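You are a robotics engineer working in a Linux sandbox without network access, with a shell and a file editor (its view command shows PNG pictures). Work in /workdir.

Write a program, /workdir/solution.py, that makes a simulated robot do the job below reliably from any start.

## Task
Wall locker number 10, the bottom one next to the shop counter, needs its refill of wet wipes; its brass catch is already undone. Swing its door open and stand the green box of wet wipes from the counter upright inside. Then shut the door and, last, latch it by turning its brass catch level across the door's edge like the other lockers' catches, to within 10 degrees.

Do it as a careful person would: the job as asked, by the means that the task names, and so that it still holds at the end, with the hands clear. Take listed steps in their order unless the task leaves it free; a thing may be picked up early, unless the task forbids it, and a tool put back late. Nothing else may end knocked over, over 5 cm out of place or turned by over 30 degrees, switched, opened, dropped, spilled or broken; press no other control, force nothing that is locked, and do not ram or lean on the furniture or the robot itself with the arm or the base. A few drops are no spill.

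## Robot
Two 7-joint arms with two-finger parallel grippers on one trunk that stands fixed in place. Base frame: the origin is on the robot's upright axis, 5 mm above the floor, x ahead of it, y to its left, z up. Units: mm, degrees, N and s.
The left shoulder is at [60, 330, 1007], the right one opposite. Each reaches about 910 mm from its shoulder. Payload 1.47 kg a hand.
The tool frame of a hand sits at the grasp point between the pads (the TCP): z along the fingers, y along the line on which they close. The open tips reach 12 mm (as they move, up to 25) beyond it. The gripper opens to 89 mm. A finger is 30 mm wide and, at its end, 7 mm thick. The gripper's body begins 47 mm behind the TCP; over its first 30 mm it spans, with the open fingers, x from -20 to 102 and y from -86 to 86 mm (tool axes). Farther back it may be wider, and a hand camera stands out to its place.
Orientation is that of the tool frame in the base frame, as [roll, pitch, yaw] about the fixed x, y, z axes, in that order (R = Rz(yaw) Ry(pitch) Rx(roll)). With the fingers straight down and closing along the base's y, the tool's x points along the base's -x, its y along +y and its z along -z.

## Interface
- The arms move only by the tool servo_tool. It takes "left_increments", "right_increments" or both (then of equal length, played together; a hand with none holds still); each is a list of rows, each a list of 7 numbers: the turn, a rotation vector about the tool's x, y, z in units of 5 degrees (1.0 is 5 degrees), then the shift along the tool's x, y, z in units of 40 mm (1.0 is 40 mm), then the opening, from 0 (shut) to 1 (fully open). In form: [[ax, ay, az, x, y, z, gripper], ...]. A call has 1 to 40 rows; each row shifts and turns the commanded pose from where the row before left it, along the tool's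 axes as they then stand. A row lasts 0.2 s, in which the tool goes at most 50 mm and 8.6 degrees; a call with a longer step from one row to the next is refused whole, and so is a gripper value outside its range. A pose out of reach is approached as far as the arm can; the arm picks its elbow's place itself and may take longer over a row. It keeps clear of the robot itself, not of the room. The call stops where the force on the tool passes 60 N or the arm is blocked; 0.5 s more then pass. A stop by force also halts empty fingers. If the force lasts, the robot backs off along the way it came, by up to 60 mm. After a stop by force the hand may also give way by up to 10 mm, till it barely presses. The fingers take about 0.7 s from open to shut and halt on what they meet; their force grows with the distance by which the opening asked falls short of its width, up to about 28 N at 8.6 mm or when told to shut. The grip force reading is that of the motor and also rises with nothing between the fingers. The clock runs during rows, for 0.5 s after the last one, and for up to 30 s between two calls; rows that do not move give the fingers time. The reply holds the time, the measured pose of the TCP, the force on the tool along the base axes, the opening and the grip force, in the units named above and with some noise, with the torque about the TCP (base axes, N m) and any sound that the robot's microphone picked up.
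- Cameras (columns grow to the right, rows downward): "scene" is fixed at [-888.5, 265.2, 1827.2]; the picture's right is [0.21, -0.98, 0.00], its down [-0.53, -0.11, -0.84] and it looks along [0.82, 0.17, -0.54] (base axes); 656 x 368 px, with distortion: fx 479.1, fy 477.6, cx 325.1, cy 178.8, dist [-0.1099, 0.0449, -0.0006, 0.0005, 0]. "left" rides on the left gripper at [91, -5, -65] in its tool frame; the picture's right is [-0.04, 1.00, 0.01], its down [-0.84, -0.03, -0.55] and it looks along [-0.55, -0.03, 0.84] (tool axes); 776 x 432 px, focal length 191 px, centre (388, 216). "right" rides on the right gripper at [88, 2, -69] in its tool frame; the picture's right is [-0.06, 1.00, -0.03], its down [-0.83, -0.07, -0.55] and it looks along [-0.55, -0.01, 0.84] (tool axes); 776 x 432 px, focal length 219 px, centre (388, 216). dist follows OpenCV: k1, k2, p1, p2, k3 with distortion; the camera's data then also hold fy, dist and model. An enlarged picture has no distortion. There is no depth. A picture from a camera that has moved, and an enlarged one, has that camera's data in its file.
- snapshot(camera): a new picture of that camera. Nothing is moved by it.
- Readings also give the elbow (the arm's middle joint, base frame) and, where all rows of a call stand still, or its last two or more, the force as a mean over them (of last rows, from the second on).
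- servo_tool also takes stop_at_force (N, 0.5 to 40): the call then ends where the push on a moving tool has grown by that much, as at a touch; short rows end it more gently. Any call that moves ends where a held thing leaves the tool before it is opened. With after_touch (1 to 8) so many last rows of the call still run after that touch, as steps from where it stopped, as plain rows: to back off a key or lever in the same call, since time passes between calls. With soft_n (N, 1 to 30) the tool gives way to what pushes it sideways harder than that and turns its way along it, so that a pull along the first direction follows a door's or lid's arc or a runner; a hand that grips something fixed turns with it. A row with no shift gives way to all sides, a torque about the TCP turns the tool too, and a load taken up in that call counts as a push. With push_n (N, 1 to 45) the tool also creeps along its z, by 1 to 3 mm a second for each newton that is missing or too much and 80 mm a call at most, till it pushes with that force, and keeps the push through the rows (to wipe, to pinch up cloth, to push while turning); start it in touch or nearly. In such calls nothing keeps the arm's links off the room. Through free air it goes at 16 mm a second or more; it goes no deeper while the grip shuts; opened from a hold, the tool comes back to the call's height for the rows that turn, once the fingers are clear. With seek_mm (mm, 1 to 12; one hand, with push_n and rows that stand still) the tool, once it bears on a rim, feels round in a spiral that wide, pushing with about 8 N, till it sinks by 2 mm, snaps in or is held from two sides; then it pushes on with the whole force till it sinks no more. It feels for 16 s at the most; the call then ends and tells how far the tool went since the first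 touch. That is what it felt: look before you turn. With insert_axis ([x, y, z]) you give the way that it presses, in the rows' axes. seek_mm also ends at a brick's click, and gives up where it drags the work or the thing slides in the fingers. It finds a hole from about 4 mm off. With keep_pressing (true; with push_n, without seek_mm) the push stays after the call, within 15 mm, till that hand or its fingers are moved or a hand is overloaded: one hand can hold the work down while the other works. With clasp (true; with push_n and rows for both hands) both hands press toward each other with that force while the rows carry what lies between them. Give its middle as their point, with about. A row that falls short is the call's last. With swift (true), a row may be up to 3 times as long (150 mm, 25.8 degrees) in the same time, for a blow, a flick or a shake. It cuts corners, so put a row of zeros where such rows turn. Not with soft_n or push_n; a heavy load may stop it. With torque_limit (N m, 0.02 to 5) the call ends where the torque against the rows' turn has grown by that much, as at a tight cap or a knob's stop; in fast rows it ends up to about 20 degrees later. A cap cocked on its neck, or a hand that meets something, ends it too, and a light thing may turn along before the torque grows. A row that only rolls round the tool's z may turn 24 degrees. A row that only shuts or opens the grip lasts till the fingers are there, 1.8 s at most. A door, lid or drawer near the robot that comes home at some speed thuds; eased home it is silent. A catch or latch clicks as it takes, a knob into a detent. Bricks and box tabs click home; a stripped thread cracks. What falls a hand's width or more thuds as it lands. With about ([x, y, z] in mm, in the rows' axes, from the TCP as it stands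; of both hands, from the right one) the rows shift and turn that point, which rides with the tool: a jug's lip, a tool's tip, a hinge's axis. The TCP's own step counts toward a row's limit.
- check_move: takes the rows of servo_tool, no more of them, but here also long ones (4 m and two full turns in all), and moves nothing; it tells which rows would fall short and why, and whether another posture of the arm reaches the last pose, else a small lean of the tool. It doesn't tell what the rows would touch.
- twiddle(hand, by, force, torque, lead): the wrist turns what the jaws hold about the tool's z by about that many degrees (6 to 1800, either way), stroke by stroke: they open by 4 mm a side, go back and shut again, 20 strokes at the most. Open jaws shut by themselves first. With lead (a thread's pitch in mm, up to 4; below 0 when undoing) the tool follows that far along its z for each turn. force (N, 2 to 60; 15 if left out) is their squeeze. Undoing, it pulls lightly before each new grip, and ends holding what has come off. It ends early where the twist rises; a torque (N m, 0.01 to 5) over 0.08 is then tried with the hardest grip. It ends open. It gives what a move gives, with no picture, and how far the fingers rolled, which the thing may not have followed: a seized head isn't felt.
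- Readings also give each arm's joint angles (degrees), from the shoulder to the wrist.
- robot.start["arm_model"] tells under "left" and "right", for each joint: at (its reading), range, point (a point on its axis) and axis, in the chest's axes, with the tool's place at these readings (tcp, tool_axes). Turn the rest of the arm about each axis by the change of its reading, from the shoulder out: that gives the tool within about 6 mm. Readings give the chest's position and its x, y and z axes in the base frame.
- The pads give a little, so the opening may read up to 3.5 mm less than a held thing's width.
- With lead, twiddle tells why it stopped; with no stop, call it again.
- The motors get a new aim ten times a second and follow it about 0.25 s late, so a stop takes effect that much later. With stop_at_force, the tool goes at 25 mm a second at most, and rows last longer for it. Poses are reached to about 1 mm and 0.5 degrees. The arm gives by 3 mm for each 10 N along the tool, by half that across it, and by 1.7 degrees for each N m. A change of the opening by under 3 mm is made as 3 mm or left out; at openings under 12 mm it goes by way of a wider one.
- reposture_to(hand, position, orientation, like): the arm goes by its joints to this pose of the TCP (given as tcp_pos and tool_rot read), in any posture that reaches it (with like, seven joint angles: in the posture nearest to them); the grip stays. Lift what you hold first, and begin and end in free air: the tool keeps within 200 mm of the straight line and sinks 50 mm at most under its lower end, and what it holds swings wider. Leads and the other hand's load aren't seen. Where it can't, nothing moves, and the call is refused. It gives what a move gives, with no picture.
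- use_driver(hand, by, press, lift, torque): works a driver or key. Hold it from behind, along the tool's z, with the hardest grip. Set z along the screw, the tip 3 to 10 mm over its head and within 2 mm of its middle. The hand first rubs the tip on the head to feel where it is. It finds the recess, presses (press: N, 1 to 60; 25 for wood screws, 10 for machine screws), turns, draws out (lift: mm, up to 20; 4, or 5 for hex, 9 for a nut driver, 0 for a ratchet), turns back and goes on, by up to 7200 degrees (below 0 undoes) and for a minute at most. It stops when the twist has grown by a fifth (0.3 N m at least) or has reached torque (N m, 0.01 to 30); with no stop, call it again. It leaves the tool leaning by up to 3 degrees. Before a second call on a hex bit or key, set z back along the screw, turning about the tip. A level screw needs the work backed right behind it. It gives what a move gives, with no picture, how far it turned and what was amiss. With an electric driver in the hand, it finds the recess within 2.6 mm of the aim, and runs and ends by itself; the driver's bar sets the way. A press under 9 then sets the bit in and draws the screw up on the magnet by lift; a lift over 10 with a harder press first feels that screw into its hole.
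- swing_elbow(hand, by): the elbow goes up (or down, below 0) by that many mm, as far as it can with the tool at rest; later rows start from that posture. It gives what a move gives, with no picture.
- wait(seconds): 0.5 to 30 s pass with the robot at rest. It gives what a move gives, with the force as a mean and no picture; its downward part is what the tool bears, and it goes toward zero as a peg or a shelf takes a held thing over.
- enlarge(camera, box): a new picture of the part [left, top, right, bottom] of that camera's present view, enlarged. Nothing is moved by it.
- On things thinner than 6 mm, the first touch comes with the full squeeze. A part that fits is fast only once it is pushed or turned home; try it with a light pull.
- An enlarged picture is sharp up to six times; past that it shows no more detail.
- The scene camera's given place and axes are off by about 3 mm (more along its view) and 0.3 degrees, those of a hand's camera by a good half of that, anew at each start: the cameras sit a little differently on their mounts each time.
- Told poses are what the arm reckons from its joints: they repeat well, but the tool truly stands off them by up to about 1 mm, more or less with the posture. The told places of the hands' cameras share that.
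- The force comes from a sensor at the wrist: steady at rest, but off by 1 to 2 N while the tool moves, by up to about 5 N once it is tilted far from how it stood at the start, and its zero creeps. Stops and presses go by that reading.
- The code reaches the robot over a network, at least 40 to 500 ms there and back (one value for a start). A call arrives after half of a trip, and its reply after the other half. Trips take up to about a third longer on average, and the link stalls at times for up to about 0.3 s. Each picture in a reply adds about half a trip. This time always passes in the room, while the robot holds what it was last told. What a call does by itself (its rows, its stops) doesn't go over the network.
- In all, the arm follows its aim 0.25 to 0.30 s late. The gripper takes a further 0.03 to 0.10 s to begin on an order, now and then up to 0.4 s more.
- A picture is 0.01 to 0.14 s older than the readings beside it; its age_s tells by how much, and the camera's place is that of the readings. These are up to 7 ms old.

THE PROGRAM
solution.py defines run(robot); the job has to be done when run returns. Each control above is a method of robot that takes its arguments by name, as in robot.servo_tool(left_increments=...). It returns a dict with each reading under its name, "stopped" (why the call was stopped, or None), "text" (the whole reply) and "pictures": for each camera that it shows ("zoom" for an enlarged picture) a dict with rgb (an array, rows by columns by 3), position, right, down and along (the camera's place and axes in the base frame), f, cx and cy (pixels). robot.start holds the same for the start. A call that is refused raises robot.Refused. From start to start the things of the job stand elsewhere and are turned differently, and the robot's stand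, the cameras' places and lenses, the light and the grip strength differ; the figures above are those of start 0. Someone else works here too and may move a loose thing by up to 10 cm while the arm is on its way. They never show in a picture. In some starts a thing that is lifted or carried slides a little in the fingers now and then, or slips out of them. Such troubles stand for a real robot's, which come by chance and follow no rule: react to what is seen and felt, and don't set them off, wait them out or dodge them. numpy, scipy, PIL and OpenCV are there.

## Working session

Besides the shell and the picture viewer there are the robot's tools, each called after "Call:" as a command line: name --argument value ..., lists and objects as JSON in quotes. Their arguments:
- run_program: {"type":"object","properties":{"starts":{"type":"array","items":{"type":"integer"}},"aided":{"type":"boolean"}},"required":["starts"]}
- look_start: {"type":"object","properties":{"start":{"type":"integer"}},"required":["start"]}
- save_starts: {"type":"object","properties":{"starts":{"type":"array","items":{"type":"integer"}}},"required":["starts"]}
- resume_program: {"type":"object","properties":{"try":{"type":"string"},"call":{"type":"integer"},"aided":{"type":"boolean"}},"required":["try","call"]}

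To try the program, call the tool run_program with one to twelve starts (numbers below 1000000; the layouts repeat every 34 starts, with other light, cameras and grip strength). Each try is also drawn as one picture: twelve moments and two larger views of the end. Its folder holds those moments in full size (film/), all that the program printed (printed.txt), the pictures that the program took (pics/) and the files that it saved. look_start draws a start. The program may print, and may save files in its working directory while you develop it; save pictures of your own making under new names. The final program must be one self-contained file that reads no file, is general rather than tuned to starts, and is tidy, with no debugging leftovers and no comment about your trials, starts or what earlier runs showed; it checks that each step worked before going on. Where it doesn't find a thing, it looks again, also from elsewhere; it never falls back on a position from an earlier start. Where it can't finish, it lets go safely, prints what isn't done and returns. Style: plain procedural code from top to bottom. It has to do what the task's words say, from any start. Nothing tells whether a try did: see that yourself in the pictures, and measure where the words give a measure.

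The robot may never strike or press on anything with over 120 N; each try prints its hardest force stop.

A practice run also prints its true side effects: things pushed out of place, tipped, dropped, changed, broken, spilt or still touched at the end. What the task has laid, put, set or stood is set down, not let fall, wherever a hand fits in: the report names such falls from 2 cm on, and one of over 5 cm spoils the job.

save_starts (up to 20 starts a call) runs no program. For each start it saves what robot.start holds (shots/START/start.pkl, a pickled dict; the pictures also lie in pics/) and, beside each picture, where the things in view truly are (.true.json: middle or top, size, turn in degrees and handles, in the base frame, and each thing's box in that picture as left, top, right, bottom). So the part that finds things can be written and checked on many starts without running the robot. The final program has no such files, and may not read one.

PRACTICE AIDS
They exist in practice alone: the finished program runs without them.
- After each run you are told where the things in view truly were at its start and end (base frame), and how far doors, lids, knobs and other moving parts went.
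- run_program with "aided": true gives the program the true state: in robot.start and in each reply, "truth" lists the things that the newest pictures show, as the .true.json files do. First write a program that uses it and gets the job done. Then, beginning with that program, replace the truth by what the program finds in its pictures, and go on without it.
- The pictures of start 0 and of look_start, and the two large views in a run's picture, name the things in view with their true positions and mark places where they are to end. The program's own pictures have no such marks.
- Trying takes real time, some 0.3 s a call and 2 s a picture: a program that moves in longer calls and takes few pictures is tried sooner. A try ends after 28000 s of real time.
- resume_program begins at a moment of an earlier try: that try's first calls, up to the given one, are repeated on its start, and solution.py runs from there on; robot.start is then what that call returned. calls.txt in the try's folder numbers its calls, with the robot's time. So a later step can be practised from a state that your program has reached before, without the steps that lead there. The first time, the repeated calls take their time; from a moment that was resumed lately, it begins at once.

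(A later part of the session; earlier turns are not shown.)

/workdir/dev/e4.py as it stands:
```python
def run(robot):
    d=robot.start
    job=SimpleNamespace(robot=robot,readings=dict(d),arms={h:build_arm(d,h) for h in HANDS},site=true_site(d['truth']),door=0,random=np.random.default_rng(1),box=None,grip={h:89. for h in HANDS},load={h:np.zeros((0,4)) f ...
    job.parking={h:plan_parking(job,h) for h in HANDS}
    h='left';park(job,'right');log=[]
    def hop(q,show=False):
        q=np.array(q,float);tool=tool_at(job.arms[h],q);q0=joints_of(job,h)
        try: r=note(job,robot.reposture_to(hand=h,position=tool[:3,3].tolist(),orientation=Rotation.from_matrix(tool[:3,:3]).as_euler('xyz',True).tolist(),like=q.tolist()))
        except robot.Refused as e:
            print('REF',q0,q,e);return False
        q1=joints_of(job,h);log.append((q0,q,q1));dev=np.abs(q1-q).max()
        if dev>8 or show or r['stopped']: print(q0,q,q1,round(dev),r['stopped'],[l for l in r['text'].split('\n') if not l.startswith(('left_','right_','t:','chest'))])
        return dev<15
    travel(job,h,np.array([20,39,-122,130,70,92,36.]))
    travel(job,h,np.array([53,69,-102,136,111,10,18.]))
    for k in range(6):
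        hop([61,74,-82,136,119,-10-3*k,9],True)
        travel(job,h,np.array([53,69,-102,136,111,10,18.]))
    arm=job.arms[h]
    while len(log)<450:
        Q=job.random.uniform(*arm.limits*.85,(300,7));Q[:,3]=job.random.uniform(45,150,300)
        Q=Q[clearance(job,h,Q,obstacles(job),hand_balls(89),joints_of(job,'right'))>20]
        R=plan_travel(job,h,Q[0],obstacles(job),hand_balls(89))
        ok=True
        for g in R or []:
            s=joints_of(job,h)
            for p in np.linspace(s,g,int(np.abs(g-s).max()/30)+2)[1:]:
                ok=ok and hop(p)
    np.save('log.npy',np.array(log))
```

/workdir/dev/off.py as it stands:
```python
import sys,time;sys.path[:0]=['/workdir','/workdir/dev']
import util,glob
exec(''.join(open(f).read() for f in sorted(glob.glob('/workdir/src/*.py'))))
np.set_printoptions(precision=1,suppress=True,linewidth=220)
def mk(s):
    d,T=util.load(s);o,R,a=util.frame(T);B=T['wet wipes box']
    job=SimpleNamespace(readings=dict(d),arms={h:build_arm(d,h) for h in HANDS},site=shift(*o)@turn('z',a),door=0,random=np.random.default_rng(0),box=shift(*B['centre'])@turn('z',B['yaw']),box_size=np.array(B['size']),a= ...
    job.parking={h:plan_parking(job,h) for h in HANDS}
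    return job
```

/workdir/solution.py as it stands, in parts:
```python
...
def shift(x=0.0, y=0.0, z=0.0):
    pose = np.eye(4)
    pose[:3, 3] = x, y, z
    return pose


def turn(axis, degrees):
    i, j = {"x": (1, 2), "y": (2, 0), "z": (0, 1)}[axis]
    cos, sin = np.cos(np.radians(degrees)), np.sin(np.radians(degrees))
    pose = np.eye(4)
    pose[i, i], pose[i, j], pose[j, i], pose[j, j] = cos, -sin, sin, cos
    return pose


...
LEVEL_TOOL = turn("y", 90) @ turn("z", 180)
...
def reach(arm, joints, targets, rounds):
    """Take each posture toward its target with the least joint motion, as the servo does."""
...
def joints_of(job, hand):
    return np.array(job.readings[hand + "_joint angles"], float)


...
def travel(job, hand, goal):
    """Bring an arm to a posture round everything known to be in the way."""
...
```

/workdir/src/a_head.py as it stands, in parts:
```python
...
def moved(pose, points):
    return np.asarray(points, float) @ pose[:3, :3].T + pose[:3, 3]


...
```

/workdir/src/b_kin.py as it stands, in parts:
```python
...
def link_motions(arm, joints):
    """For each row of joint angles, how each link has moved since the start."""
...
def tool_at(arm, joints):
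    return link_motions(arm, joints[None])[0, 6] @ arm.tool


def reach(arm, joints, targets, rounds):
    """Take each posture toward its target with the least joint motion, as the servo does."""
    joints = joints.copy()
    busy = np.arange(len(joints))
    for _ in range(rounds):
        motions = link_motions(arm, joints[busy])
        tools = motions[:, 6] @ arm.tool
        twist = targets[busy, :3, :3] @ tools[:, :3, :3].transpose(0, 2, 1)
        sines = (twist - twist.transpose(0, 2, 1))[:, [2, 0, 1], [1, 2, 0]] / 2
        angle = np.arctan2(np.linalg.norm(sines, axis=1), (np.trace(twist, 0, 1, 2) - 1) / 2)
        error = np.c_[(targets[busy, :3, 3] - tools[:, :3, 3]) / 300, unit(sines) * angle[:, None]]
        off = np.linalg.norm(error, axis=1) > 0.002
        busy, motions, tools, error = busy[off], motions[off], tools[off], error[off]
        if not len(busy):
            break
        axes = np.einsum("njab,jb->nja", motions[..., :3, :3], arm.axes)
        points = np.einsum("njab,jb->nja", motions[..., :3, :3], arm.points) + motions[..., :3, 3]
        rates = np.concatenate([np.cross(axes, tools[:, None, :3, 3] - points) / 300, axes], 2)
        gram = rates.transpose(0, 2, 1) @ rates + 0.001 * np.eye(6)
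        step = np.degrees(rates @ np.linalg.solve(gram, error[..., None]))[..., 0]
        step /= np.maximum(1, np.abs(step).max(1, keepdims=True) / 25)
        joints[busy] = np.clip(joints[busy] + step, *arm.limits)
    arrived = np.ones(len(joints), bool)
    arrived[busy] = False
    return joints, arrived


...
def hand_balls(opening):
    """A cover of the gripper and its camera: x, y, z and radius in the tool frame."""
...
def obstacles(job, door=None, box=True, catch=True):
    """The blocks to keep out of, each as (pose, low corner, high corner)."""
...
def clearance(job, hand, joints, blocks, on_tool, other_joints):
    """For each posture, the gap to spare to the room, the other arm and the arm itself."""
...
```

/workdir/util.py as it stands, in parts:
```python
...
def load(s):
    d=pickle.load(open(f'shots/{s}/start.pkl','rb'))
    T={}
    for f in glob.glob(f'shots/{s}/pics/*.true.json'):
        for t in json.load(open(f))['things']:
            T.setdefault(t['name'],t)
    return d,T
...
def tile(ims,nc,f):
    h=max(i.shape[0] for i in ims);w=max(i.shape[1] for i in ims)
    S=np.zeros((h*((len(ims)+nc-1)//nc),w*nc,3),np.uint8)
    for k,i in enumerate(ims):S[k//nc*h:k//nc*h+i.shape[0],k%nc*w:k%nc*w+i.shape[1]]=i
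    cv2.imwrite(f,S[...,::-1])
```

```bash
cd /workdir && cut -c1-260 runs/008_start13/printed.txt; cat > dev/t3.py <<'E'
from off import *
job=mk(13);arm=job.arms['left']
L=np.load('runs/008_start13/log.npy');dev=np.abs(L[:,2]-L[:,1]).max(1)
def elbow(q):
    M=link_motions(arm,q);return M[:,2,:3,:3]@arm.points[3]+M[:,2,:3,3]
e1,e2=elbow(L[:,1]),elbow(L[:,2])
print(len(L),np.percentile(dev,[50,80,90,95,98]))
for i in np.argsort(-dev)[:45]: print(i,round(dev[i]),L[i,1].round(),e1[i].round(),e2[i].round(),tool_at(arm,L[i,1])[:3,3].round())
E
OMP_NUM_THREADS=1 python dev/t3.py
```

```text
[  53.    68.7 -102.2  136.   110.7   10.1   17.8] [ 61.  74. -82. 136. 119. -10.   9.] [ 61.1  73.6 -81.8 136.3 117.5 -10.3  10.5] 2 None []
[  53.    69.  -102.   136.   110.5   10.    18.6] [ 61.  74. -82. 136. 119. -13.   9.] [ 61.   72.8 -81.2 136.8 114.1 -14.1  13.6] 5 None []
[  53.1   68.8 -102.   135.9  111.4    9.8   17.6] [ 61.  74. -82. 136. 119. -16.   9.] [ 61.   73.4 -81.6 136.7 115.8 -16.3  12.3] 3 None []
[  53.    69.  -102.2  136.1  111.3   10.3   17.6] [ 61.  74. -82. 136. 119. -19.   9.] [ 70.   85.  -96.6 157.6   3.9  -4.1 120.2] 115 None []
[  52.9   69.6 -102.   136.1  111.4   10.4   18. ] [ 61.  74. -82. 136. 119. -22.   9.] [ 71.   88.2 -97.5 158.2   1.5  -2.1 123.1] 118 None []
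[  53.    69.1 -101.9  135.9  111.5    9.9   17.5] [ 61.  74. -82. 136. 119. -25.   9.] [-106.5  -80.2   71.3  153.1  -59.8    7.6  170.7] 179 None []
[-98.9 -60.1  19.2  87.4  38.   43.4   5.6] [-124.1  -81.     4.5   78.9   46.7   49.8   18.8] [-78.1 -62.6  38.6  79.3 -43.4  48.5  65.7] 90 None []
[ 24.2 -62.7 -20.5  78.8 -78.  -12.1 -30.2] [ 53.2 -66.1 -29.9  71.  -89.1 -29.3 -57.7] [ 32.7 -48.5 -55.5  66.5 -62.7 -52.5 -44. ] 26 None []
[ 66.1 -24.8 -64.7  81.9 -24.2 -18.1 -24.3] [ 81.5 -20.6 -59.6  87.    6.7 -20.2 -34.1] [ 79.4 -19.6 -60.6  87.2   0.  -19.9 -25.6] 9 None []
[ 15.  -12.9   7.3  81.2  78.2 -22.2 -44.6] [ -6.    2.5  14.9  65.1  84.5 -28.8 -33. ] [  7.7   2.6   0.3  64.5  86.2 -28.4 -33.6] 15 None []
[-63.5  56.5  76.6  48.8 131.2 -21.8 -11.6] [-80.1  77.5 106.4  46.5 147.7 -17.3  -6.8] [-79.4  37.2  49.   75.8 119.   26.2  82.1] 89 None []
[ 52.  -28.1 109.4  58.9 -35.1 -39.   34.3] [ 45.8 -25.3  86.3  54.4 -41.1 -20.7  30.4] [ 47.1 -23.4  90.1  56.2 -37.4 -20.1  21.9] 8 None []
[124.7  -8.7  31.3  70.2 -77.7  32.2 -48. ] [132.1  -1.6  25.1  74.  -79.8  33.1 -19.9] [122.5  -2.   34.2  74.2 -78.8  32.7 -20.3] 10 None []
[122.5  -2.   34.2  74.2 -78.8  32.7 -20.3] [134.1   4.9  22.8  78.1 -79.9  32.9   7.7] [122.2   5.4  36.2  78.1 -81.7  34.1   8.1] 13 None []
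[ 83.  -33.4  20.4  55.8  54.7 123.7 -52.1] [ 60.7 -57.6   0.2  58.6  36.3 125.2 -32.1] [ 99.5 -50.1  27.6  61.6  -3.6 115.8  -4.1] 40 None []
[-10.4   8.9  33.2 127.8 -84.7  40.  -33.6] [ 14.2  -0.1  18.5 123.1 -83.7  56.8 -29.8] [ -3.8  -0.3  36.5 123.4 -84.   56.6 -29.7] 18 None []
[  64.9  -35.5  -34.3   79.7 -110.8   27.5    6.8] [  92.7  -49.5  -57.7   65.8 -123.2   21.2   17.9] [  87.5  -40.9  -67.4   63.3 -117.4   13.3   26.5] 10 None []
[-45.5   6.3 -58.8  84.4 -54.   -2.4 -45.8] [-42.   -1.9 -29.2  87.6 -62.4   5.7 -44.5] [-27.8  -1.8 -43.   87.1 -64.3   6.  -42.7] 14 None []
[-124.4  -16.4   47.7   82.8   30.1  -24.2  -90.3] [-95.8 -14.9  28.7  81.6  15.3 -14.2 -63.8] [-94.6 -14.5  30.6  80.1  27.4 -13.9 -77.3] 14 None []
[101.1  -6.3 -97.7  73.  -91.5  57.9 121.4] [ 132.8   -2.5 -122.9   72.  -103.4   65.4  148.2] [ 125.2   -3.4 -113.9   72.1 -104.9   66.6  148.3] 9 None []
[ 70.8   2.6 -15.3  81.3   6.5  71.8 -90.9] [ 53.8  -3.5 -12.   70.8 -12.2  76.8 -61.2] [ 62.1  -3.8 -19.5  71.3 -13.   76.5 -60.6] 8 None []
[ 20.9  31.3 -77.5 116.1  79.6 104.   -0.3] [ -3.9  19.3 -68.7 100.1  74.   97.2 -25.2] [ 27.8  19.3 -85.1 117.7  75.5  89.7  -6.2] 32 stopped (left hand): the force on the tool passed its limit at 125 N (the readings are from after the stop); the commanded po
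[  38.7  -52.1   67.    80.2   -3.7   -3.2 -103.8] [  36.8  -66.5   55.9   70.7   24.6  -15.1 -103.3] [ 36.9 -67.6  51.1  73.    9.7 -15.2 -85.4] 18 None ['stops so far: 1, the hardest at 125 N']
[   4.2  -60.6  -31.   108.1   34.2  101.9 -123.3] [  -2.3  -56.4  -49.7  115.8   38.9  123.7 -131.9] [ -14.3  -44.9  -48.7  113.9   43.1  133.  -142.5] 12 None ['stops so far: 1, the hardest at 125 N']
[ -14.3  -44.9  -48.7  113.9   43.1  133.  -142.5] [ -10.4  -51.4  -68.4  123.2   44.7  146.6 -141.4] [ -14.6  -42.9  -68.5  121.6   43.3  152.4 -150.1] 9 None ['stops so far: 1, the hardest at 125 N']
[  23.7   46.6 -118.6   98.9 -105.7   22.2   16.4] [  35.5   48.8 -105.3  105.6 -114.7   13.8   42.6] [  39.2   40.7 -102.6  107.6 -115.1   21.4   35.9] 8 None ['stops so far: 1, the hardest at 125 N']
[  60.1   49.9  -78.1  121.5 -128.4    0.9   88.1] [  72.4   53.9  -64.9  126.5 -143.9   -9.3  122.3] [  72.8   53.4  -66.4  128.5 -135.6   -8.5  112.9] 9 None ['stops so far: 1, the hardest at 125 N']
[ -47.3  -41.8   32.5  121.6 -123.8   62.6   69.1] [ -75.   -63.3   55.4  118.4 -122.5   77.    62. ] [-37.4  44.9 100.3  93.4 -44.6 -93.2 154.5] 170 None ['stops so far: 1, the hardest at 125 N']
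[-55.5 -25.2 -34.2 140.9 117.9 103.5 -21.6] [-50.1 -46.  -41.2 112.2 116.   82.4 -33.5] [-60.9 -39.9 -38.7 112.8 122.3  90.3 -29.9] 11 None ['stops so far: 1, the hardest at 125 N']
[-60.9 -39.9 -38.7 112.8 122.3  90.3 -29.9] [-44.7 -66.8 -48.2  83.4 114.2  61.3 -45.4] [-61.8 -45.9 -63.8  86.2 138.   80.9 -33.3] 24 None ['stops so far: 1, the hardest at 125 N']
[   7.3   -9.2   17.2   73.5 -104.6   65.1  -82.8] [ -15.7    0.2   37.6   76.9 -102.1   84.6  -66.5] [   5.     0.1   16.9   77.1 -102.    84.6  -66.5] 21 None ['stops so far: 1, the hardest at 125 N']
[ 79.6 -60.6  31.3  99.9 -48.7  -0.5  42.5] [ 72.6 -53.5  58.6 114.4 -58.7   1.3  51.5] [100.  -25.2  55.8 111.1 -95.8  31.3  64.9] 37 None ['stops so far: 1, the hardest at 125 N']
[103.4 -50.3  32.   99.4 -84.   44.5  52.4] [ 91.3 -83.    6.8  88.8 -58.2  44.7  38.2] [ -13.5   36.8 -127.2   91.6 -150.8  112.7   23.7] 134 None ['stops so far: 1, the hardest at 125 N']
[ 49.1 -40.7 -48.5 104.6 -72.9  46.9  44.9] [ 41.6 -51.3 -48.9 105.1 -63.2  62.9  18. ] [ 33.8 -44.8 -49.2 106.1 -54.5  55.9  14.4] 9 None ['stops so far: 1, the hardest at 125 N']
[ 33.8 -44.8 -49.2 106.1 -54.5  55.9  14.4] [ 30.5 -59.1 -49.  105.9 -50.1  75.5  -9.4] [ 13.9 -44.3 -50.  108.1 -30.   63.5 -21.9] 20 None ['stops so far: 1, the hardest at 125 N']
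[-105.5   18.8  129.    73.8   46.7  -27.6   55.4] [-108.6    9.9  137.8   88.8   17.2  -36.6   69.3] [-100.5   11.4  132.5   88.5   18.4  -37.1   65. ] 8 None ['stops so far: 1, the hardest at 125 N']
[-100.5   11.4  132.5   88.5   18.4  -37.1   65. ] [-110.9    0.9  146.1  103.8  -12.3  -46.1   82.7] [-101.6    1.2  137.1  104.1  -12.1  -46.2   82.4] 9 None ['stops so far: 1, the hardest at 125 N']
[ 95.9 -68.3 -43.6 142.6  33.   97.8 -67.8] [ 69.1 -75.6 -46.7 141.7  43.2  95.6 -48.9] [ 38.3 -48.6 -38.1 137.7  56.5 122.9 -68.6] 31 None ['stops so far: 1, the hardest at 125 N']
[  14.1   64.5 -147.9  150.3  -57.4  103.4  104.4] [ -17.8   69.8 -135.   144.8  -52.8   85.5  104.1] [   6.1   50.6 -142.9  142.2  -64.9  108.   115.5] 24 None ['stops so far: 1, the hardest at 125 N']
[-27.    3.5  26.1 107.4  35.6  99.7 107.2] [-41.4   0.7  55.7 101.1  49.4  92.  111. ] [-18.4   0.2  32.4 101.3  49.8  92.  110.9] 23 None ['stops so far: 1, the hardest at 125 N']
457 [ 2.2  4.5  7.  12.3 31.6]
5 179 [ 61.  74. -82. 136. 119. -25.   9.] [ 243.  107. 1081.] [ 189.   70. 1073.] [ 385.  644. 1069.]
323 170 [ -75.  -63.   55.  118. -123.   77.   62.] [  37.   79. 1165.] [ 250.  411. 1221.] [ 402.  235. 1539.]
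368 134 [ 91. -83.   7.  89. -58.  45.  38.] [  61.  615. 1095.] [ 196.  406. 1261.] [  92.  570. 1673.]
4 118 [ 61.  74. -82. 136. 119. -22.   9.] [ 243.  107. 1081.] [ 205.   70. 1023.] [ 392.  648. 1058.]
3 115 [ 61.  74. -82. 136. 119. -19.   9.] [ 243.  107. 1081.] [ 209.   74. 1039.] [ 399.  651. 1047.]
17 90 [-124.  -81.    5.   79.   47.   50.   19.] [ 221.  100. 1105.] [  42.   87. 1178.] [ 343.  177. 1655.]
114 89 [-80.  77. 106.  47. 148. -17.  -7.] [ 158.  600. 1085.] [ 137.  524. 1220.] [ 648.  850. 1207.]
179 40 [ 61. -58.   0.  59.  36. 125. -32.] [ -47.  521. 1208.] [  68.  526. 1231.] [-114.  341. 1468.]
366 37 [ 73. -54.  59. 114. -59.   1.  52.] [ -48.  526. 1203.] [  34.  434. 1285.] [-476.  116. 1324.]
272 32 [ -4.  19. -69. 100.  74.  97. -25.] [ 171.  387. 1277.] [ 174.  329. 1282.] [ 479.  675. 1100.]
436 31 [ 69. -76. -47. 142.  43.  96. -49.] [  -2.  600. 1115.] [ -71.  475. 1232.] [ 146.  205. 1250.]
23 26 [ 53. -66. -30.  71. -89. -29. -58.] [ -68.  545. 1167.] [ -85.  474. 1223.] [ -26.  606. 1721.]
448 24 [ -18.   70. -135.  145.  -53.   86.  104.] [ 298.  446. 1143.] [ 262.  340. 1225.] [-147.  307. 1264.]
335 24 [-45. -67. -48.  83. 114.  61. -45.] [-149.  178. 1154.] [ -73.  181. 1228.] [-347.  360. 1660.]
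456 23 [-41.   1.  56. 101.  49.  92. 111.] [ 114.  320. 1300.] [ 112.  318. 1300.] [ 440.   40. 1137.]
359 21 [ -16.    0.   38.   77. -102.   85.  -67.] [ 110.  311. 1300.] [ 109.  310. 1300.] [ 570.  377. 1522.]
389 20 [ 30. -59. -49. 106. -50.  76.  -9.] [-121.  483. 1187.] [-105.  413. 1240.] [ 319.  740. 1228.]
195 18 [ 14.  -0.  19. 123. -84.  57. -30.] [ 104.  302. 1300.] [ 103.  302. 1300.] [ 601.  177. 1055.]
296 18 [  37.  -66.   56.   71.   25.  -15. -103.] [-172.  449. 1151.] [-171.  453. 1149.] [-560.  302. 1582.]
110 15 [ -6.   3.  15.  65.  85. -29. -33.] [ 125.  323. 1297.] [ 125.  321. 1297.] [ 594.  440. 1583.]
208 14 [-42.  -2. -29.  88. -62.   6. -44.] [  70.  373. 1301.] [  69.  375. 1301.] [ 300.  915. 1445.]
228 14 [-96. -15.  29.  82.  15. -14. -64.] [  88.  302. 1302.] [  89.  303. 1302.] [ 270.  712. 1702.]
161 13 [134.   5.  23.  78. -80.  33.   8.] [  -6.  292. 1295.] [  -3.  288. 1295.] [-508.   -3. 1433.]
302 12 [  -2.  -56.  -50.  116.   39.  124. -132.] [-167.  361. 1197.] [-126.  323. 1239.] [ 149.  420. 1278.]
334 11 [-50. -46. -41. 112. 116.  82. -34.] [ -84.  212. 1239.] [ -45.  209. 1258.] [  18.  585. 1600.]
199 10 [  93.  -49.  -58.   66. -123.   21.   18.] [ 114.  532. 1219.] [ 101.  509. 1242.] [ 558.  590. 1628.]
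160 10 [132.  -2.  25.  74. -80.  33. -20.] [  17.  316. 1301.] [  17.  318. 1301.] [-459.   43. 1540.]
317 9 [  72.   54.  -65.  127. -144.   -9.  122.] [ 181.  106. 1161.] [ 179.  108. 1165.] [503. 352. 749.]
402 9 [-111.    1.  146.  104.  -12.  -46.   83.] [ 101.  304. 1301.] [ 102.  306. 1301.] [ 495.  -32. 1492.]
236 9 [ 133.   -3. -123.   72. -103.   65.  148.] [ 121.  330. 1298.] [ 122.  334. 1298.] [ 605.  446. 1556.]
303 9 [ -10.  -51.  -68.  123.   45.  147. -141.] [-162.  339. 1205.] [-132.  331. 1235.] [  50.  433. 1245.]
388 9 [ 42. -51. -49. 105. -63.  63.  18.] [ -68.  497. 1217.] [ -69.  464. 1239.] [ 435.  702. 1289.]
87 9 [ 81. -21. -60.  87.   7. -20. -34.] [  93.  414. 1291.] [  91.  411. 1292.] [ 580.  338. 1625.]
128 8 [ 46. -25.  86.  54. -41. -21.  30.] [ -63.  381. 1273.] [ -58.  380. 1276.] [-498.  347. 1671.]
247 8 [ 54.  -3. -12.  71. -12.  77. -61.] [  89.  309. 1303.] [  90.  312. 1303.] [ 486.   18. 1354.]
314 8 [  36.   49. -105.  106. -115.   14.   43.] [ 262.  249. 1210.] [ 234.  255. 1237.] [ 464.  816. 1258.]
401 8 [-109.   10.  138.   89.   17.  -37.   69.] [  90.  353. 1302.] [  94.  360. 1301.] [ 530.  219. 1640.]
250 8 [ 45. -14.   6.  48. -58.  62.  18.] [  42.  340. 1304.] [  39.  334. 1304.] [ 350.  196. 1734.]
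410 8 [ -8.  37.  67. 122. -33. -20. 138.] [ 256.  309. 1230.] [ 261.  313. 1226.] [ 383. -242. 1047.]
325 8 [-89.  44. 121. 130. -51. -43. 136.] [ 108.  515. 1235.] [  92.  490. 1256.] [ 440.  122. 1427.]
367 8 [ 96. -54.  31. 100. -77.  38.  52.] [  54.  543. 1215.] [  79.  528. 1228.] [-208.  210. 1631.]
70 8 [-82.   0. -67. 135.  76. -52.  55.] [  15.  358. 1300.] [  15.  358. 1300.] [-449.  367. 1088.]
316 8 [  60.   52.  -78.  120. -134.   -2.   96.] [ 223.  149. 1178.] [ 220.  155. 1187.] [597. 498. 882.]
133 8 [-26.  -2. -43.  67. -71.  89. -25.] [  70.  374. 1301.] [  68.  372. 1302.] [ -14.  818. 1467.]
403 7 [-116.  -10.  138.  114.  -34.  -44.   95.] [ 131.  265. 1289.] [ 129.  257. 1287.] [ 578.  -57. 1252.]
```

```bash
cd /workdir && cat >> dev/t3.py <<'E'
import matplotlib;matplotlib.use('Agg');import matplotlib.pyplot as plt
def nullv(joints):
    motions=link_motions(arm,joints);tools=motions[:,6]@arm.tool
    axes=np.einsum("njab,jb->nja",motions[...,:3,:3],arm.axes)
    points=np.einsum("njab,jb->nja",motions[...,:3,:3],arm.points)+motions[...,:3,3]
    rates=np.concatenate([np.cross(axes,tools[:,None,:3,3]-points)/300,axes],2)
    return np.linalg.svd(rates)[0][:,:,-1]
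n=nullv(L[:,1]);g=(elbow(L[:,1]+n)-elbow(L[:,1]-n))[:,2]/2;n*=np.sign(g)[:,None];g=abs(g)
d=((L[:,2]-L[:,1])*n).sum(1)
f,a=plt.subplots(2,3,figsize=(15,9));a=a.ravel()
a[0].scatter(e1[:,2],np.clip(d,-30,30),c=g);a[0].set_title('elbow z')
a[1].scatter(L[:,1,1],np.clip(d,-30,30),c=g);a[1].set_title('q2')
a[2].scatter(g,np.clip(d,-30,30),c=e1[:,2]);a[2].set_title('g')
a[3].scatter(((L[:,0]-L[:,1])*n).sum(1),np.clip(d,-30,30),c=g);a[3].set_title('prev')
a[4].scatter(g,np.clip(np.linalg.norm(e2-e1,axis=1),0,60),c=e1[:,2]);a[4].set_title('elbow shift')
a[5].scatter(g,e1[:,2],c=np.clip(dev,0,20));
plt.savefig('pics/null.png',dpi=70)
E
OMP_NUM_THREADS=1 python dev/t3.py 2>&1| tail -1
```

```text
ModuleNotFoundError: No module named 'matplotlib'
```

View /workdir/pics/null.png

```text
The path /workdir/pics/null.png does not exist. Please provide a valid path.
```

```bash
cd /workdir && cat > dev/t3.py <<'E'
from off import *
job=mk(13);arm=job.arms['left']
L=np.load('runs/008_start13/log.npy');dev=np.abs(L[:,2]-L[:,1]).max(1)
def elbow(q):
    M=link_motions(arm,q);return M[:,2,:3,:3]@arm.points[3]+M[:,2,:3,3]
e1,e2=elbow(L[:,1]),elbow(L[:,2])
def nullv(joints):
    motions=link_motions(arm,joints);tools=motions[:,6]@arm.tool
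    axes=np.einsum("njab,jb->nja",motions[...,:3,:3],arm.axes)
    points=np.einsum("njab,jb->nja",motions[...,:3,:3],arm.points)+motions[...,:3,3]
    rates=np.concatenate([np.cross(axes,tools[:,None,:3,3]-points)/300,axes],2)
    return np.linalg.svd(rates)[0][:,:,-1]
n=nullv(L[:,1]);g=(elbow(L[:,1]+n)-elbow(L[:,1]-n))[:,2]/2;n*=np.sign(g)[:,None];g=abs(g)
d=((L[:,2]-L[:,1])*n).sum(1)
def sc(x,y,c,t):
    im=np.full((400,500,3),255,np.uint8);nz=lambda v:(v-v.min())/np.ptp(v)
    col=cv2.applyColorMap((nz(c)*255).astype(np.uint8)[:,None],cv2.COLORMAP_JET)[:,0,::-1]
    for a,b,k in zip(nz(x),nz(y),col):cv2.circle(im,(int(20+460*a),int(380-350*b)),3,k.tolist(),-1)
    cv2.putText(im,f'{t} x {x.min():.0f}..{x.max():.0f} y {y.min():.0f}..{y.max():.0f}',(5,14),0,.5,(0,0,0));im[:,0]=0;im[0]=0;return im
D=np.clip(d,-30,30)
util.tile([sc(e1[:,2],D,g,'z'),sc(L[:,1,1],D,g,'q2'),sc(g,D,e1[:,2],'g'),sc(((L[:,0]-L[:,1])*n).sum(1),D,g,'prev'),sc(g,np.clip(np.linalg.norm(e2-e1,axis=1),0,60),e1[:,2],'elbow shift'),sc(L[:,1,1],g,np.clip(np.linalg.norm(e2-e1,axis=1),0,40),'q2,g')],3,'pics/null.png')
E
OMP_NUM_THREADS=1 python dev/t3.py 2>&1| tail -1
```

```text
(no output)
```

View /workdir/pics/null.png

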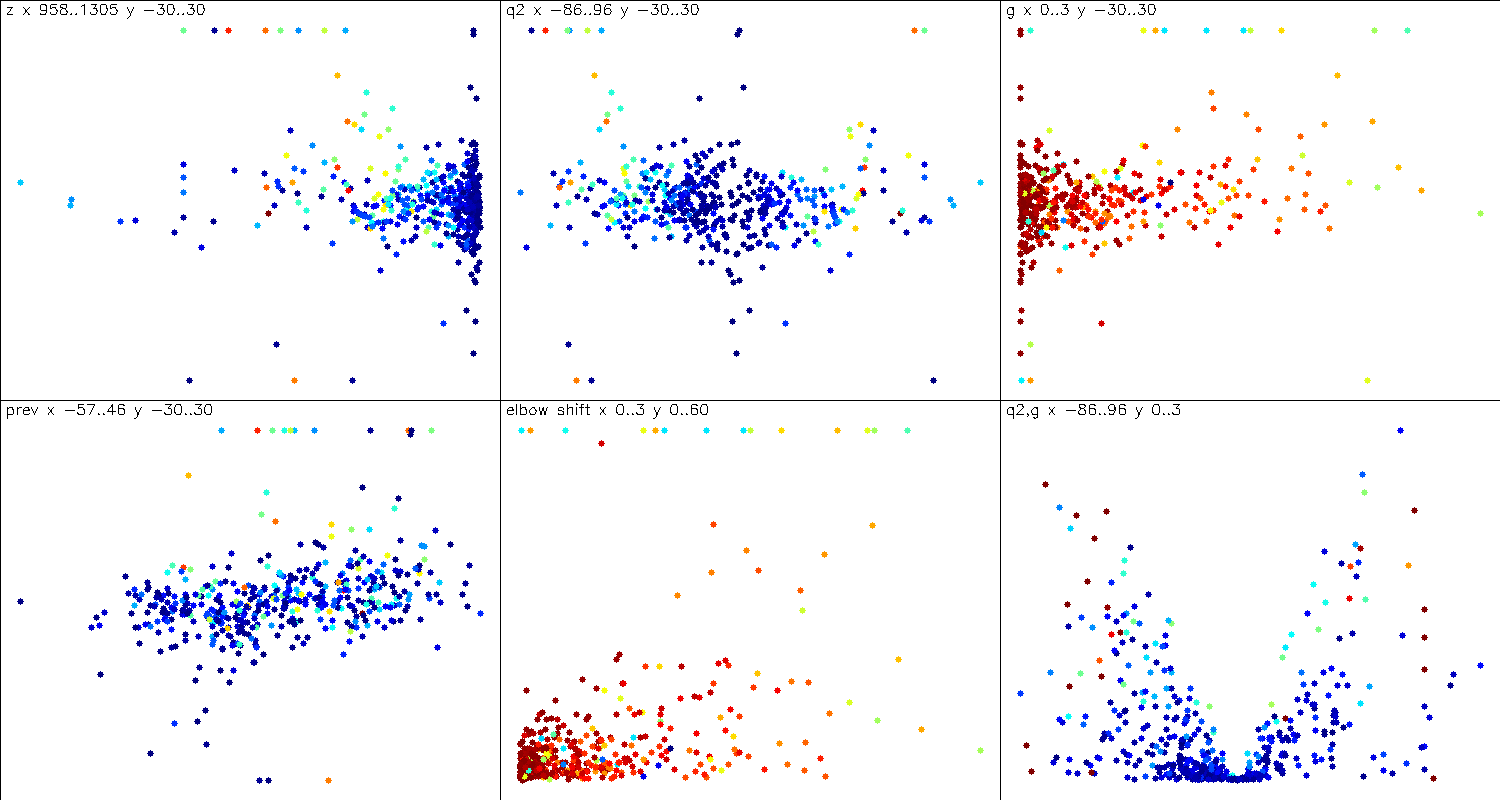

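```bash
cd /workdir && python - <<'E'
s=open('dev/e4.py').read()
a=s.index("    travel(job,h,np.array([20,39");b=s.index("    arm=job.arms[h]")
s=s[:a]+s[b:]
s=s.replace("Q[:,3]=job.random.uniform(45,150,300)","Q[:,3]=job.random.uniform(70,160,300);Q[:,1]=job.random.uniform(42,85,300);Q[:,2]=job.random.uniform(-100,100,300)")
s=s.replace("box=None,","box=shift(551,688,938)@turn('z',79),box_size=np.array([128,67,128.]),").replace("<450","<600").replace("dev>8 or","dev>14 or")
open('dev/e4.py','w').write(s)
E
cat src/*.py dev/spy.py dev/e4.py > solution.py
```

```text
(no output)
```

Call:
run_program --starts '[13]' --aided true

```text
start 13: the program ran to its end; ended at 1007 s after 606 calls; force stops 0; side effects: none; picture: runs/009_start13/film.png
truly, at the start (base frame, mm): locker ten door middle [690.0, 349.0, 1141.0], turned to 0.0 degrees (shut 0.0, open 88.0); wet wipes box middle [551.0, 688.0, 938.0], turned 79.0 degrees; locker ten catch middle [677.0, 205.0, 1169.0], turned to 90.0 degrees (shut 0.0, open 90.0); locker eleven catch middle [679.0, -76.0, 1160.0], turned to -0.0 degrees (shut 0.0, open 90.0); locker eight catch middle [679.0, -76.0, 1400.0], turned to -0.0 degrees (shut 0.0, open 90.0); locker eight door middle [693.0, 59.0, 1381.0], turned to 0.0 degrees (shut 0.0, open 88.0); locker eleven door middle [693.0, 59.0, 1141.0], turned to 0.0 degrees (shut 0.0, open 88.0); locker seven catch middle [677.0, 214.0, 1400.0], turned to -0.0 degrees (shut 0.0, open 90.0); locker seven door middle [690.0, 349.0, 1381.0], turned to 0.0 degrees (shut 0.0, open 88.0)
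truly, at the end (base frame, mm): locker ten door middle [690.0, 349.0, 1141.0], turned to 0.0 degrees (shut 0.0, open 88.0); wet wipes box middle [471.0, 687.0, 938.0], turned 86.0 degrees; locker ten catch middle [677.0, 205.0, 1169.0], turned to 90.0 degrees (shut 0.0, open 90.0); till one key middle [628.0, 903.0, 1035.0], slid to -0.0 (shut 0.0, open 2.0); till five key middle [652.0, 926.0, 1043.0], slid to -0.0 (shut 0.0, open 2.0); coconut cologne bottle middle [332.0, -548.0, 1279.0], turned -177.0 degrees; coconut cologne bottle middle [264.0, -550.0, 1279.0], turned -163.0 degrees; strawberry cologne bottle middle [400.0, -547.0, 1279.0], turned -166.0 degrees; coconut cologne bottle middle [197.0, -552.0, 1279.0], turned -168.0 degrees; till void key middle [772.0, 950.0, 1050.0], slid to -0.0 (shut 0.0, open 2.0); till cash key middle [772.0, 881.0, 1028.0], slid to -0.0 (shut 0.0, open 2.0); strawberry cologne bottle middle [469.0, -547.0, 1279.0], turned -166.0 degrees; coconut cologne bottle middle [333.0, -618.0, 1279.0], turned 168.0 degrees; coconut cologne bottle middle [200.0, -619.0, 1279.0], turned 164.0 degrees; strawberry cologne bottle middle [402.0, -617.0, 1279.0], turned -172.0 degrees; till cash drawer middle [653.0, 929.0, 911.0], slid to 0.0 (shut 0.0, open 300.0)
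truly, parts that move: locker ten door turns from 0 (shut) to 88 (open) degrees: 0 at the start, 0 to 0 on the way, 0 at the end; locker ten catch turns from 0 (shut) to 90 (open) degrees: 90 at the start, 90 to 90 on the way, 90 at the end; locker eleven catch turns from 0 (shut) to 90 (open) degrees: -0 at the start, -0 to -0 on the way, -0 at the end; locker eight catch turns from 0 (shut) to 90 (open) degrees: -0 at the start, -0 to -0 on the way, -0 at the end; locker eight door turns from 0 (shut) to 88 (open) degrees: 0 at the start, 0 to 0 on the way, 0 at the end; locker eleven door turns from 0 (shut) to 88 (open) degrees: 0 at the start, 0 to 0 on the way, 0 at the end; locker seven catch turns from 0 (shut) to 90 (open) degrees: -0 at the start, -0 to -0 on the way, -0 at the end; locker seven door turns from 0 (shut) to 88 (open) degrees: 0 at the start, 0 to 0 on the way, 0 at the end
[ 57.5  46.8 -88.3  83.   87.4 -61.1  96.3] [ 74.7  60.2 -92.6  80.  115.5 -53.2 119.2] [ 73.8  47.9 -78.   81.6  98.2 -64.2 124.7] 17 None []
[  -2.5   60.9 -130.7  124.9  -93.5   74.1   32.6] [  26.5   61.8 -138.5  129.7 -108.9   92.7   12. ] [  53.    45.6 -145.9  132.  -126.1  114.6    2.3] 27 None []
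REF [  71.   -31.6   17.9  137.8   71.2  -27.5 -112.3] [  95.3  -59.2    8.5  149.9   78.5  -26.9 -108.4] it found no way there; nothing moved
[ -27.7   74.4 -115.4  142.7   41.9   -2.5   27.8] [ -51.    69.9 -106.5  132.8   46.7  -11.5    5.9] [ -50.5   70.6 -109.1  135.    32.1  -11.4   19.4] 15 None []
REF [-62.   -9.8  40.4 105.7  85.8  81.2  93.5] [-65.   15.4  54.8 116.6 100.7  98.9 107. ] it found no way there; nothing moved
[-81.7  23.   50.2  96.6   9.8  -2.6  88. ] [-90.9  45.4  69.9  94.4   6.4 -31.2  82. ] [-18.5  23.2 -33.6  83.9 146.3  23.4  -5.1] 140 None []
```

```bash
cd /workdir && cat > dev/t3.py <<'E'
from off import *
job=mk(13);arm=job.arms['left'];job.box=shift(471,687,938)@turn('z',86)
for n,q in [('stop from',[20.9,31.3,-77.5,116.1,79.6,104,-.3]),('stop at',[27.8,19.3,-85.1,117.7,75.5,89.7,-6.2]),('ref1',[95.3,-59.2,8.5,149.9,78.5,-26.9,-108.4]),('ref2',[-65.,15.4,54.8,116.6,100.7,98.9,107.]),('wild',[-90.9,45.4,69.9,94.4,6.4,-31.2,82.])]:
    q=np.array(q);T=tool_at(arm,q);print(n,T[:3,3],T[:3,2],moved(np.linalg.inv(job.site),T[:3,3]),[clearance(job,'left',q[None],obstacles(job,box=b),hand_balls(89),job.parking['right']) for b in (0,1)])
L=np.load('runs/008_start13/log.npy')
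for i in range(268,274):print(i,[tool_at(arm,L[i,k])[:3,3] for k in (1,2)])
E
OMP_NUM_THREADS=1 python dev/t3.py
```

```text
stop from [519.2 499.8 975.1] [ 0.5 -0.7 -0.5] [-164.5   18.8  -54.9] [array([26.9]), array([-16.4])]
stop at [ 513.2  554.3 1022. ] [ 0.6 -0.6 -0.5] [-170.1   73.3   -8. ] [array([26.9]), array([-5.5])]
ref1 [ 142.8    5.3 1327.5] [ 0.3 -1.   0.1] [-544.4 -473.1  297.5] [array([26.9]), array([26.9])]
ref2 [ 570.8  216.9 1219.4] [ 0.2 -0.9  0.4] [-114.9 -264.5  189.4] [array([26.9]), array([26.9])]
wild [ 594.6  865.6 1215.9] [0.8 0.6 0.1] [-86.5 384.  185.9] [array([26.9]), array([26.9])]
268 [array([332.6, 222.7, 919.5]), array([332.9, 222.9, 919.2])]
269 [array([428.5, 234.2, 911.6]), array([429.1, 235. , 911.9])]
270 [array([489.2, 350.9, 917.5]), array([489.8, 351.2, 917.3])]
271 [array([519.3, 499.4, 975. ]), array([519.2, 499.8, 975.1])]
272 [array([ 479. ,  675.2, 1099.6]), array([ 513.2,  554.3, 1022. ])]
273 [array([ 455.5,  734.6, 1274.7]), array([ 456. ,  734. , 1275.4])]
```

```bash
cd /workdir && python - <<'E'
s=open('dev/e4.py').read()
b=s.index("    arm=job.arms[h]")
s=s[:b]+'''    def go(p,pitch,az=0):
        T=job.site@shift(*p)@turn('z',az)@turn('y',pitch)@LEVEL_TOOL
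        q,ok=reach(job.arms[h],joints_of(job,h)[None],T[None],100);print(p,ok);hop(q[0],True)
    go((-150,-140,100),10);go((-60,-140,100),10);go((-30,-140,100),10);go((-18,-140,100),10);go((-10,-140,100),10);go((10,-140,100),10);go((-150,-140,100),10)
    go((-150,100,100),60,60);go((-400,160,-60),90,60);go((-480,160,-120),90,0);go((-480,160,-150),90,0)
'''
open('dev/e5.py','w').write(s)
E
cat src/*.py dev/spy.py dev/e5.py > solution.py
```

```text
(no output)
```

Call:
run_program --starts '[13]' --aided true

```text
start 13: the program ran to its end; ended at 24 s after 13 calls; force stops 0; side effects: none; picture: runs/010_start13/film.png
truly, at the start (base frame, mm): locker ten door middle [690.0, 349.0, 1141.0], turned to 0.0 degrees (shut 0.0, open 88.0); wet wipes box middle [551.0, 688.0, 938.0], turned 79.0 degrees; locker ten catch middle [677.0, 205.0, 1169.0], turned to 90.0 degrees (shut 0.0, open 90.0); locker eleven catch middle [679.0, -76.0, 1160.0], turned to -0.0 degrees (shut 0.0, open 90.0); locker eight catch middle [679.0, -76.0, 1400.0], turned to -0.0 degrees (shut 0.0, open 90.0); locker eight door middle [693.0, 59.0, 1381.0], turned to 0.0 degrees (shut 0.0, open 88.0); locker eleven door middle [693.0, 59.0, 1141.0], turned to 0.0 degrees (shut 0.0, open 88.0); locker seven catch middle [677.0, 214.0, 1400.0], turned to -0.0 degrees (shut 0.0, open 90.0); locker seven door middle [690.0, 349.0, 1381.0], turned to 0.0 degrees (shut 0.0, open 88.0)
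truly, at the end (base frame, mm): locker ten door middle [690.0, 349.0, 1141.0], turned to -0.0 degrees (shut 0.0, open 88.0); wet wipes box middle [551.0, 688.0, 938.0], turned 79.0 degrees; locker ten catch middle [677.0, 205.0, 1169.0], turned to 90.0 degrees (shut 0.0, open 90.0); card reader cancel key middle [347.0, 677.0, 899.0], slid to -0.0 (shut 0.0, open 2.0); card reader enter key middle [380.0, 671.0, 899.0], slid to -0.0 (shut 0.0, open 2.0); card reader five key middle [370.0, 705.0, 905.0], slid to -0.0 (shut 0.0, open 2.0); visit card middle [219.0, 724.0, 875.0], turned 50.0 degrees; coconut cologne bottle middle [332.0, -548.0, 1279.0], turned -177.0 degrees; coconut cologne bottle middle [264.0, -550.0, 1279.0], turned -163.0 degrees; card reader middle [378.0, 746.0, 901.0], turned -11.0 degrees; strawberry cologne bottle middle [400.0, -547.0, 1279.0], turned -166.0 degrees; coconut cologne bottle middle [197.0, -552.0, 1279.0], turned -168.0 degrees; strawberry cologne bottle middle [469.0, -547.0, 1279.0], turned -166.0 degrees; coconut cologne bottle middle [333.0, -618.0, 1279.0], turned 168.0 degrees; strawberry cologne bottle middle [402.0, -617.0, 1279.0], turned -172.0 degrees; coconut cologne bottle middle [200.0, -619.0, 1279.0], turned 164.0 degrees
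truly, parts that move: locker ten door turns from 0 (shut) to 88 (open) degrees: 0 at the start, 0 to 0 on the way, -0 at the end; locker ten catch turns from 0 (shut) to 90 (open) degrees: 90 at the start, 90 to 90 on the way, 90 at the end; locker eleven catch turns from 0 (shut) to 90 (open) degrees: -0 at the start, -0 to -0 on the way, -0 at the end; locker eight catch turns from 0 (shut) to 90 (open) degrees: -0 at the start, -0 to -0 on the way, -0 at the end; locker eight door turns from 0 (shut) to 88 (open) degrees: 0 at the start, 0 to 0 on the way, 0 at the end; locker eleven door turns from 0 (shut) to 88 (open) degrees: 0 at the start, 0 to 0 on the way, 0 at the end; locker seven catch turns from 0 (shut) to 90 (open) degrees: -0 at the start, -0 to -0 on the way, -0 at the end; locker seven door turns from 0 (shut) to 88 (open) degrees: 0 at the start, 0 to 0 on the way, 0 at the end
(-150, -140, 100) [False]
[  64.9  -35.8  -19.5   80.7  -15.4  132.4 -141.7] [   1.   -30.6   -2.2  139.6 -175.     9.  -175. ] [   1.8  -30.7   -3.1  139.7 -174.2    9.2 -176.4] 1 None []
(-60, -140, 100) [False]
[   1.8  -30.7   -3.1  139.7 -174.2    9.2 -176.4] [   2.8  -12.4   -3.8  124.4 -175.    12.1 -175. ] [   3.3  -12.4   -4.2  124.5 -176.    12.2 -173.8] 1 None []
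(-30, -140, 100) [False]
[   3.3  -12.4   -4.2  124.5 -176.    12.2 -173.8] [   5.6   -6.7   -6.6  118.6 -175.    12.  -175. ] [   3.3   -6.7   -4.3  118.6 -176.3   11.9 -173.6] 2 None []
(-18, -140, 100) [False]
[   3.3   -6.7   -4.3  118.6 -176.3   11.9 -173.6] [   8.3   -4.4   -9.3  116.2 -175.    11.9 -175. ] [   3.3   -4.2   -4.3  116.  -176.3   11.8 -173.4] 5 None []
(-10, -140, 100) [False]
[   3.3   -4.2   -4.3  116.  -176.3   11.8 -173.4] [  10.    -2.9  -10.9  114.5 -175.    11.7 -175. ] [   3.7   -3.4   -4.2  115.2 -177.7   11.9 -171.6] 7 None []
(10, -140, 100) [False]
[   3.7   -3.4   -4.2  115.2 -177.7   11.9 -171.6] [  -2.1    1.     1.1  110.1 -175.    11.2 -175. ] [   3.3   -3.    -3.6  115.5 -177.3   13.5 -172.7] 5 None []
(-150, -140, 100) [False]
[   3.3   -3.    -3.6  115.5 -177.3   13.5 -172.7] [   1.   -30.6   -2.2  139.6 -175.     9.  -175. ] [   1.1   -9.2   -2.2  119.5 -175.1   12.1 -175.1] 21 stopped (left hand): the held thing left the tool; the commanded pose is now the measured one ['stopped (left hand): the held thing left the tool; the commanded pose is now the measured one']
(-150, 100, 100) [ True]
[   1.1   -9.2   -2.2  119.5 -175.1   12.1 -175.1] [-170.4  -36.1  116.1   55.  -157.3  -76.4 -159.6] [-169.   -37.9  110.6   55.3 -152.6  -77.2 -161.9] 5 None []
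(-400, 160, -60) [False]
[-169.   -37.9  110.6   55.3 -152.6  -77.2 -161.9] [-175.   -17.7  120.2  104.  -163.5  -67.7 -175. ] [-174.6  -17.7  119.8  104.3 -163.3  -67.4 -175.3] 0 None []
(-480, 160, -120) [False]
[-174.6  -17.7  119.8  104.3 -163.3  -67.4 -175.3] [-175.    -6.3  126.   122.2 -173.7  -54.1 -175. ] [-174.5   -6.5  125.2  122.3 -173.2  -54.2 -175.6] 1 None []
(-480, 160, -150) [False]
[-174.5   -6.5  125.2  122.3 -173.2  -54.2 -175.6] [-175.    -7.5  129.5  126.3 -172.4  -49.  -175. ] [-172.8   -8.1  126.8  126.3 -171.2  -49.1 -176.3] 3 None []
```

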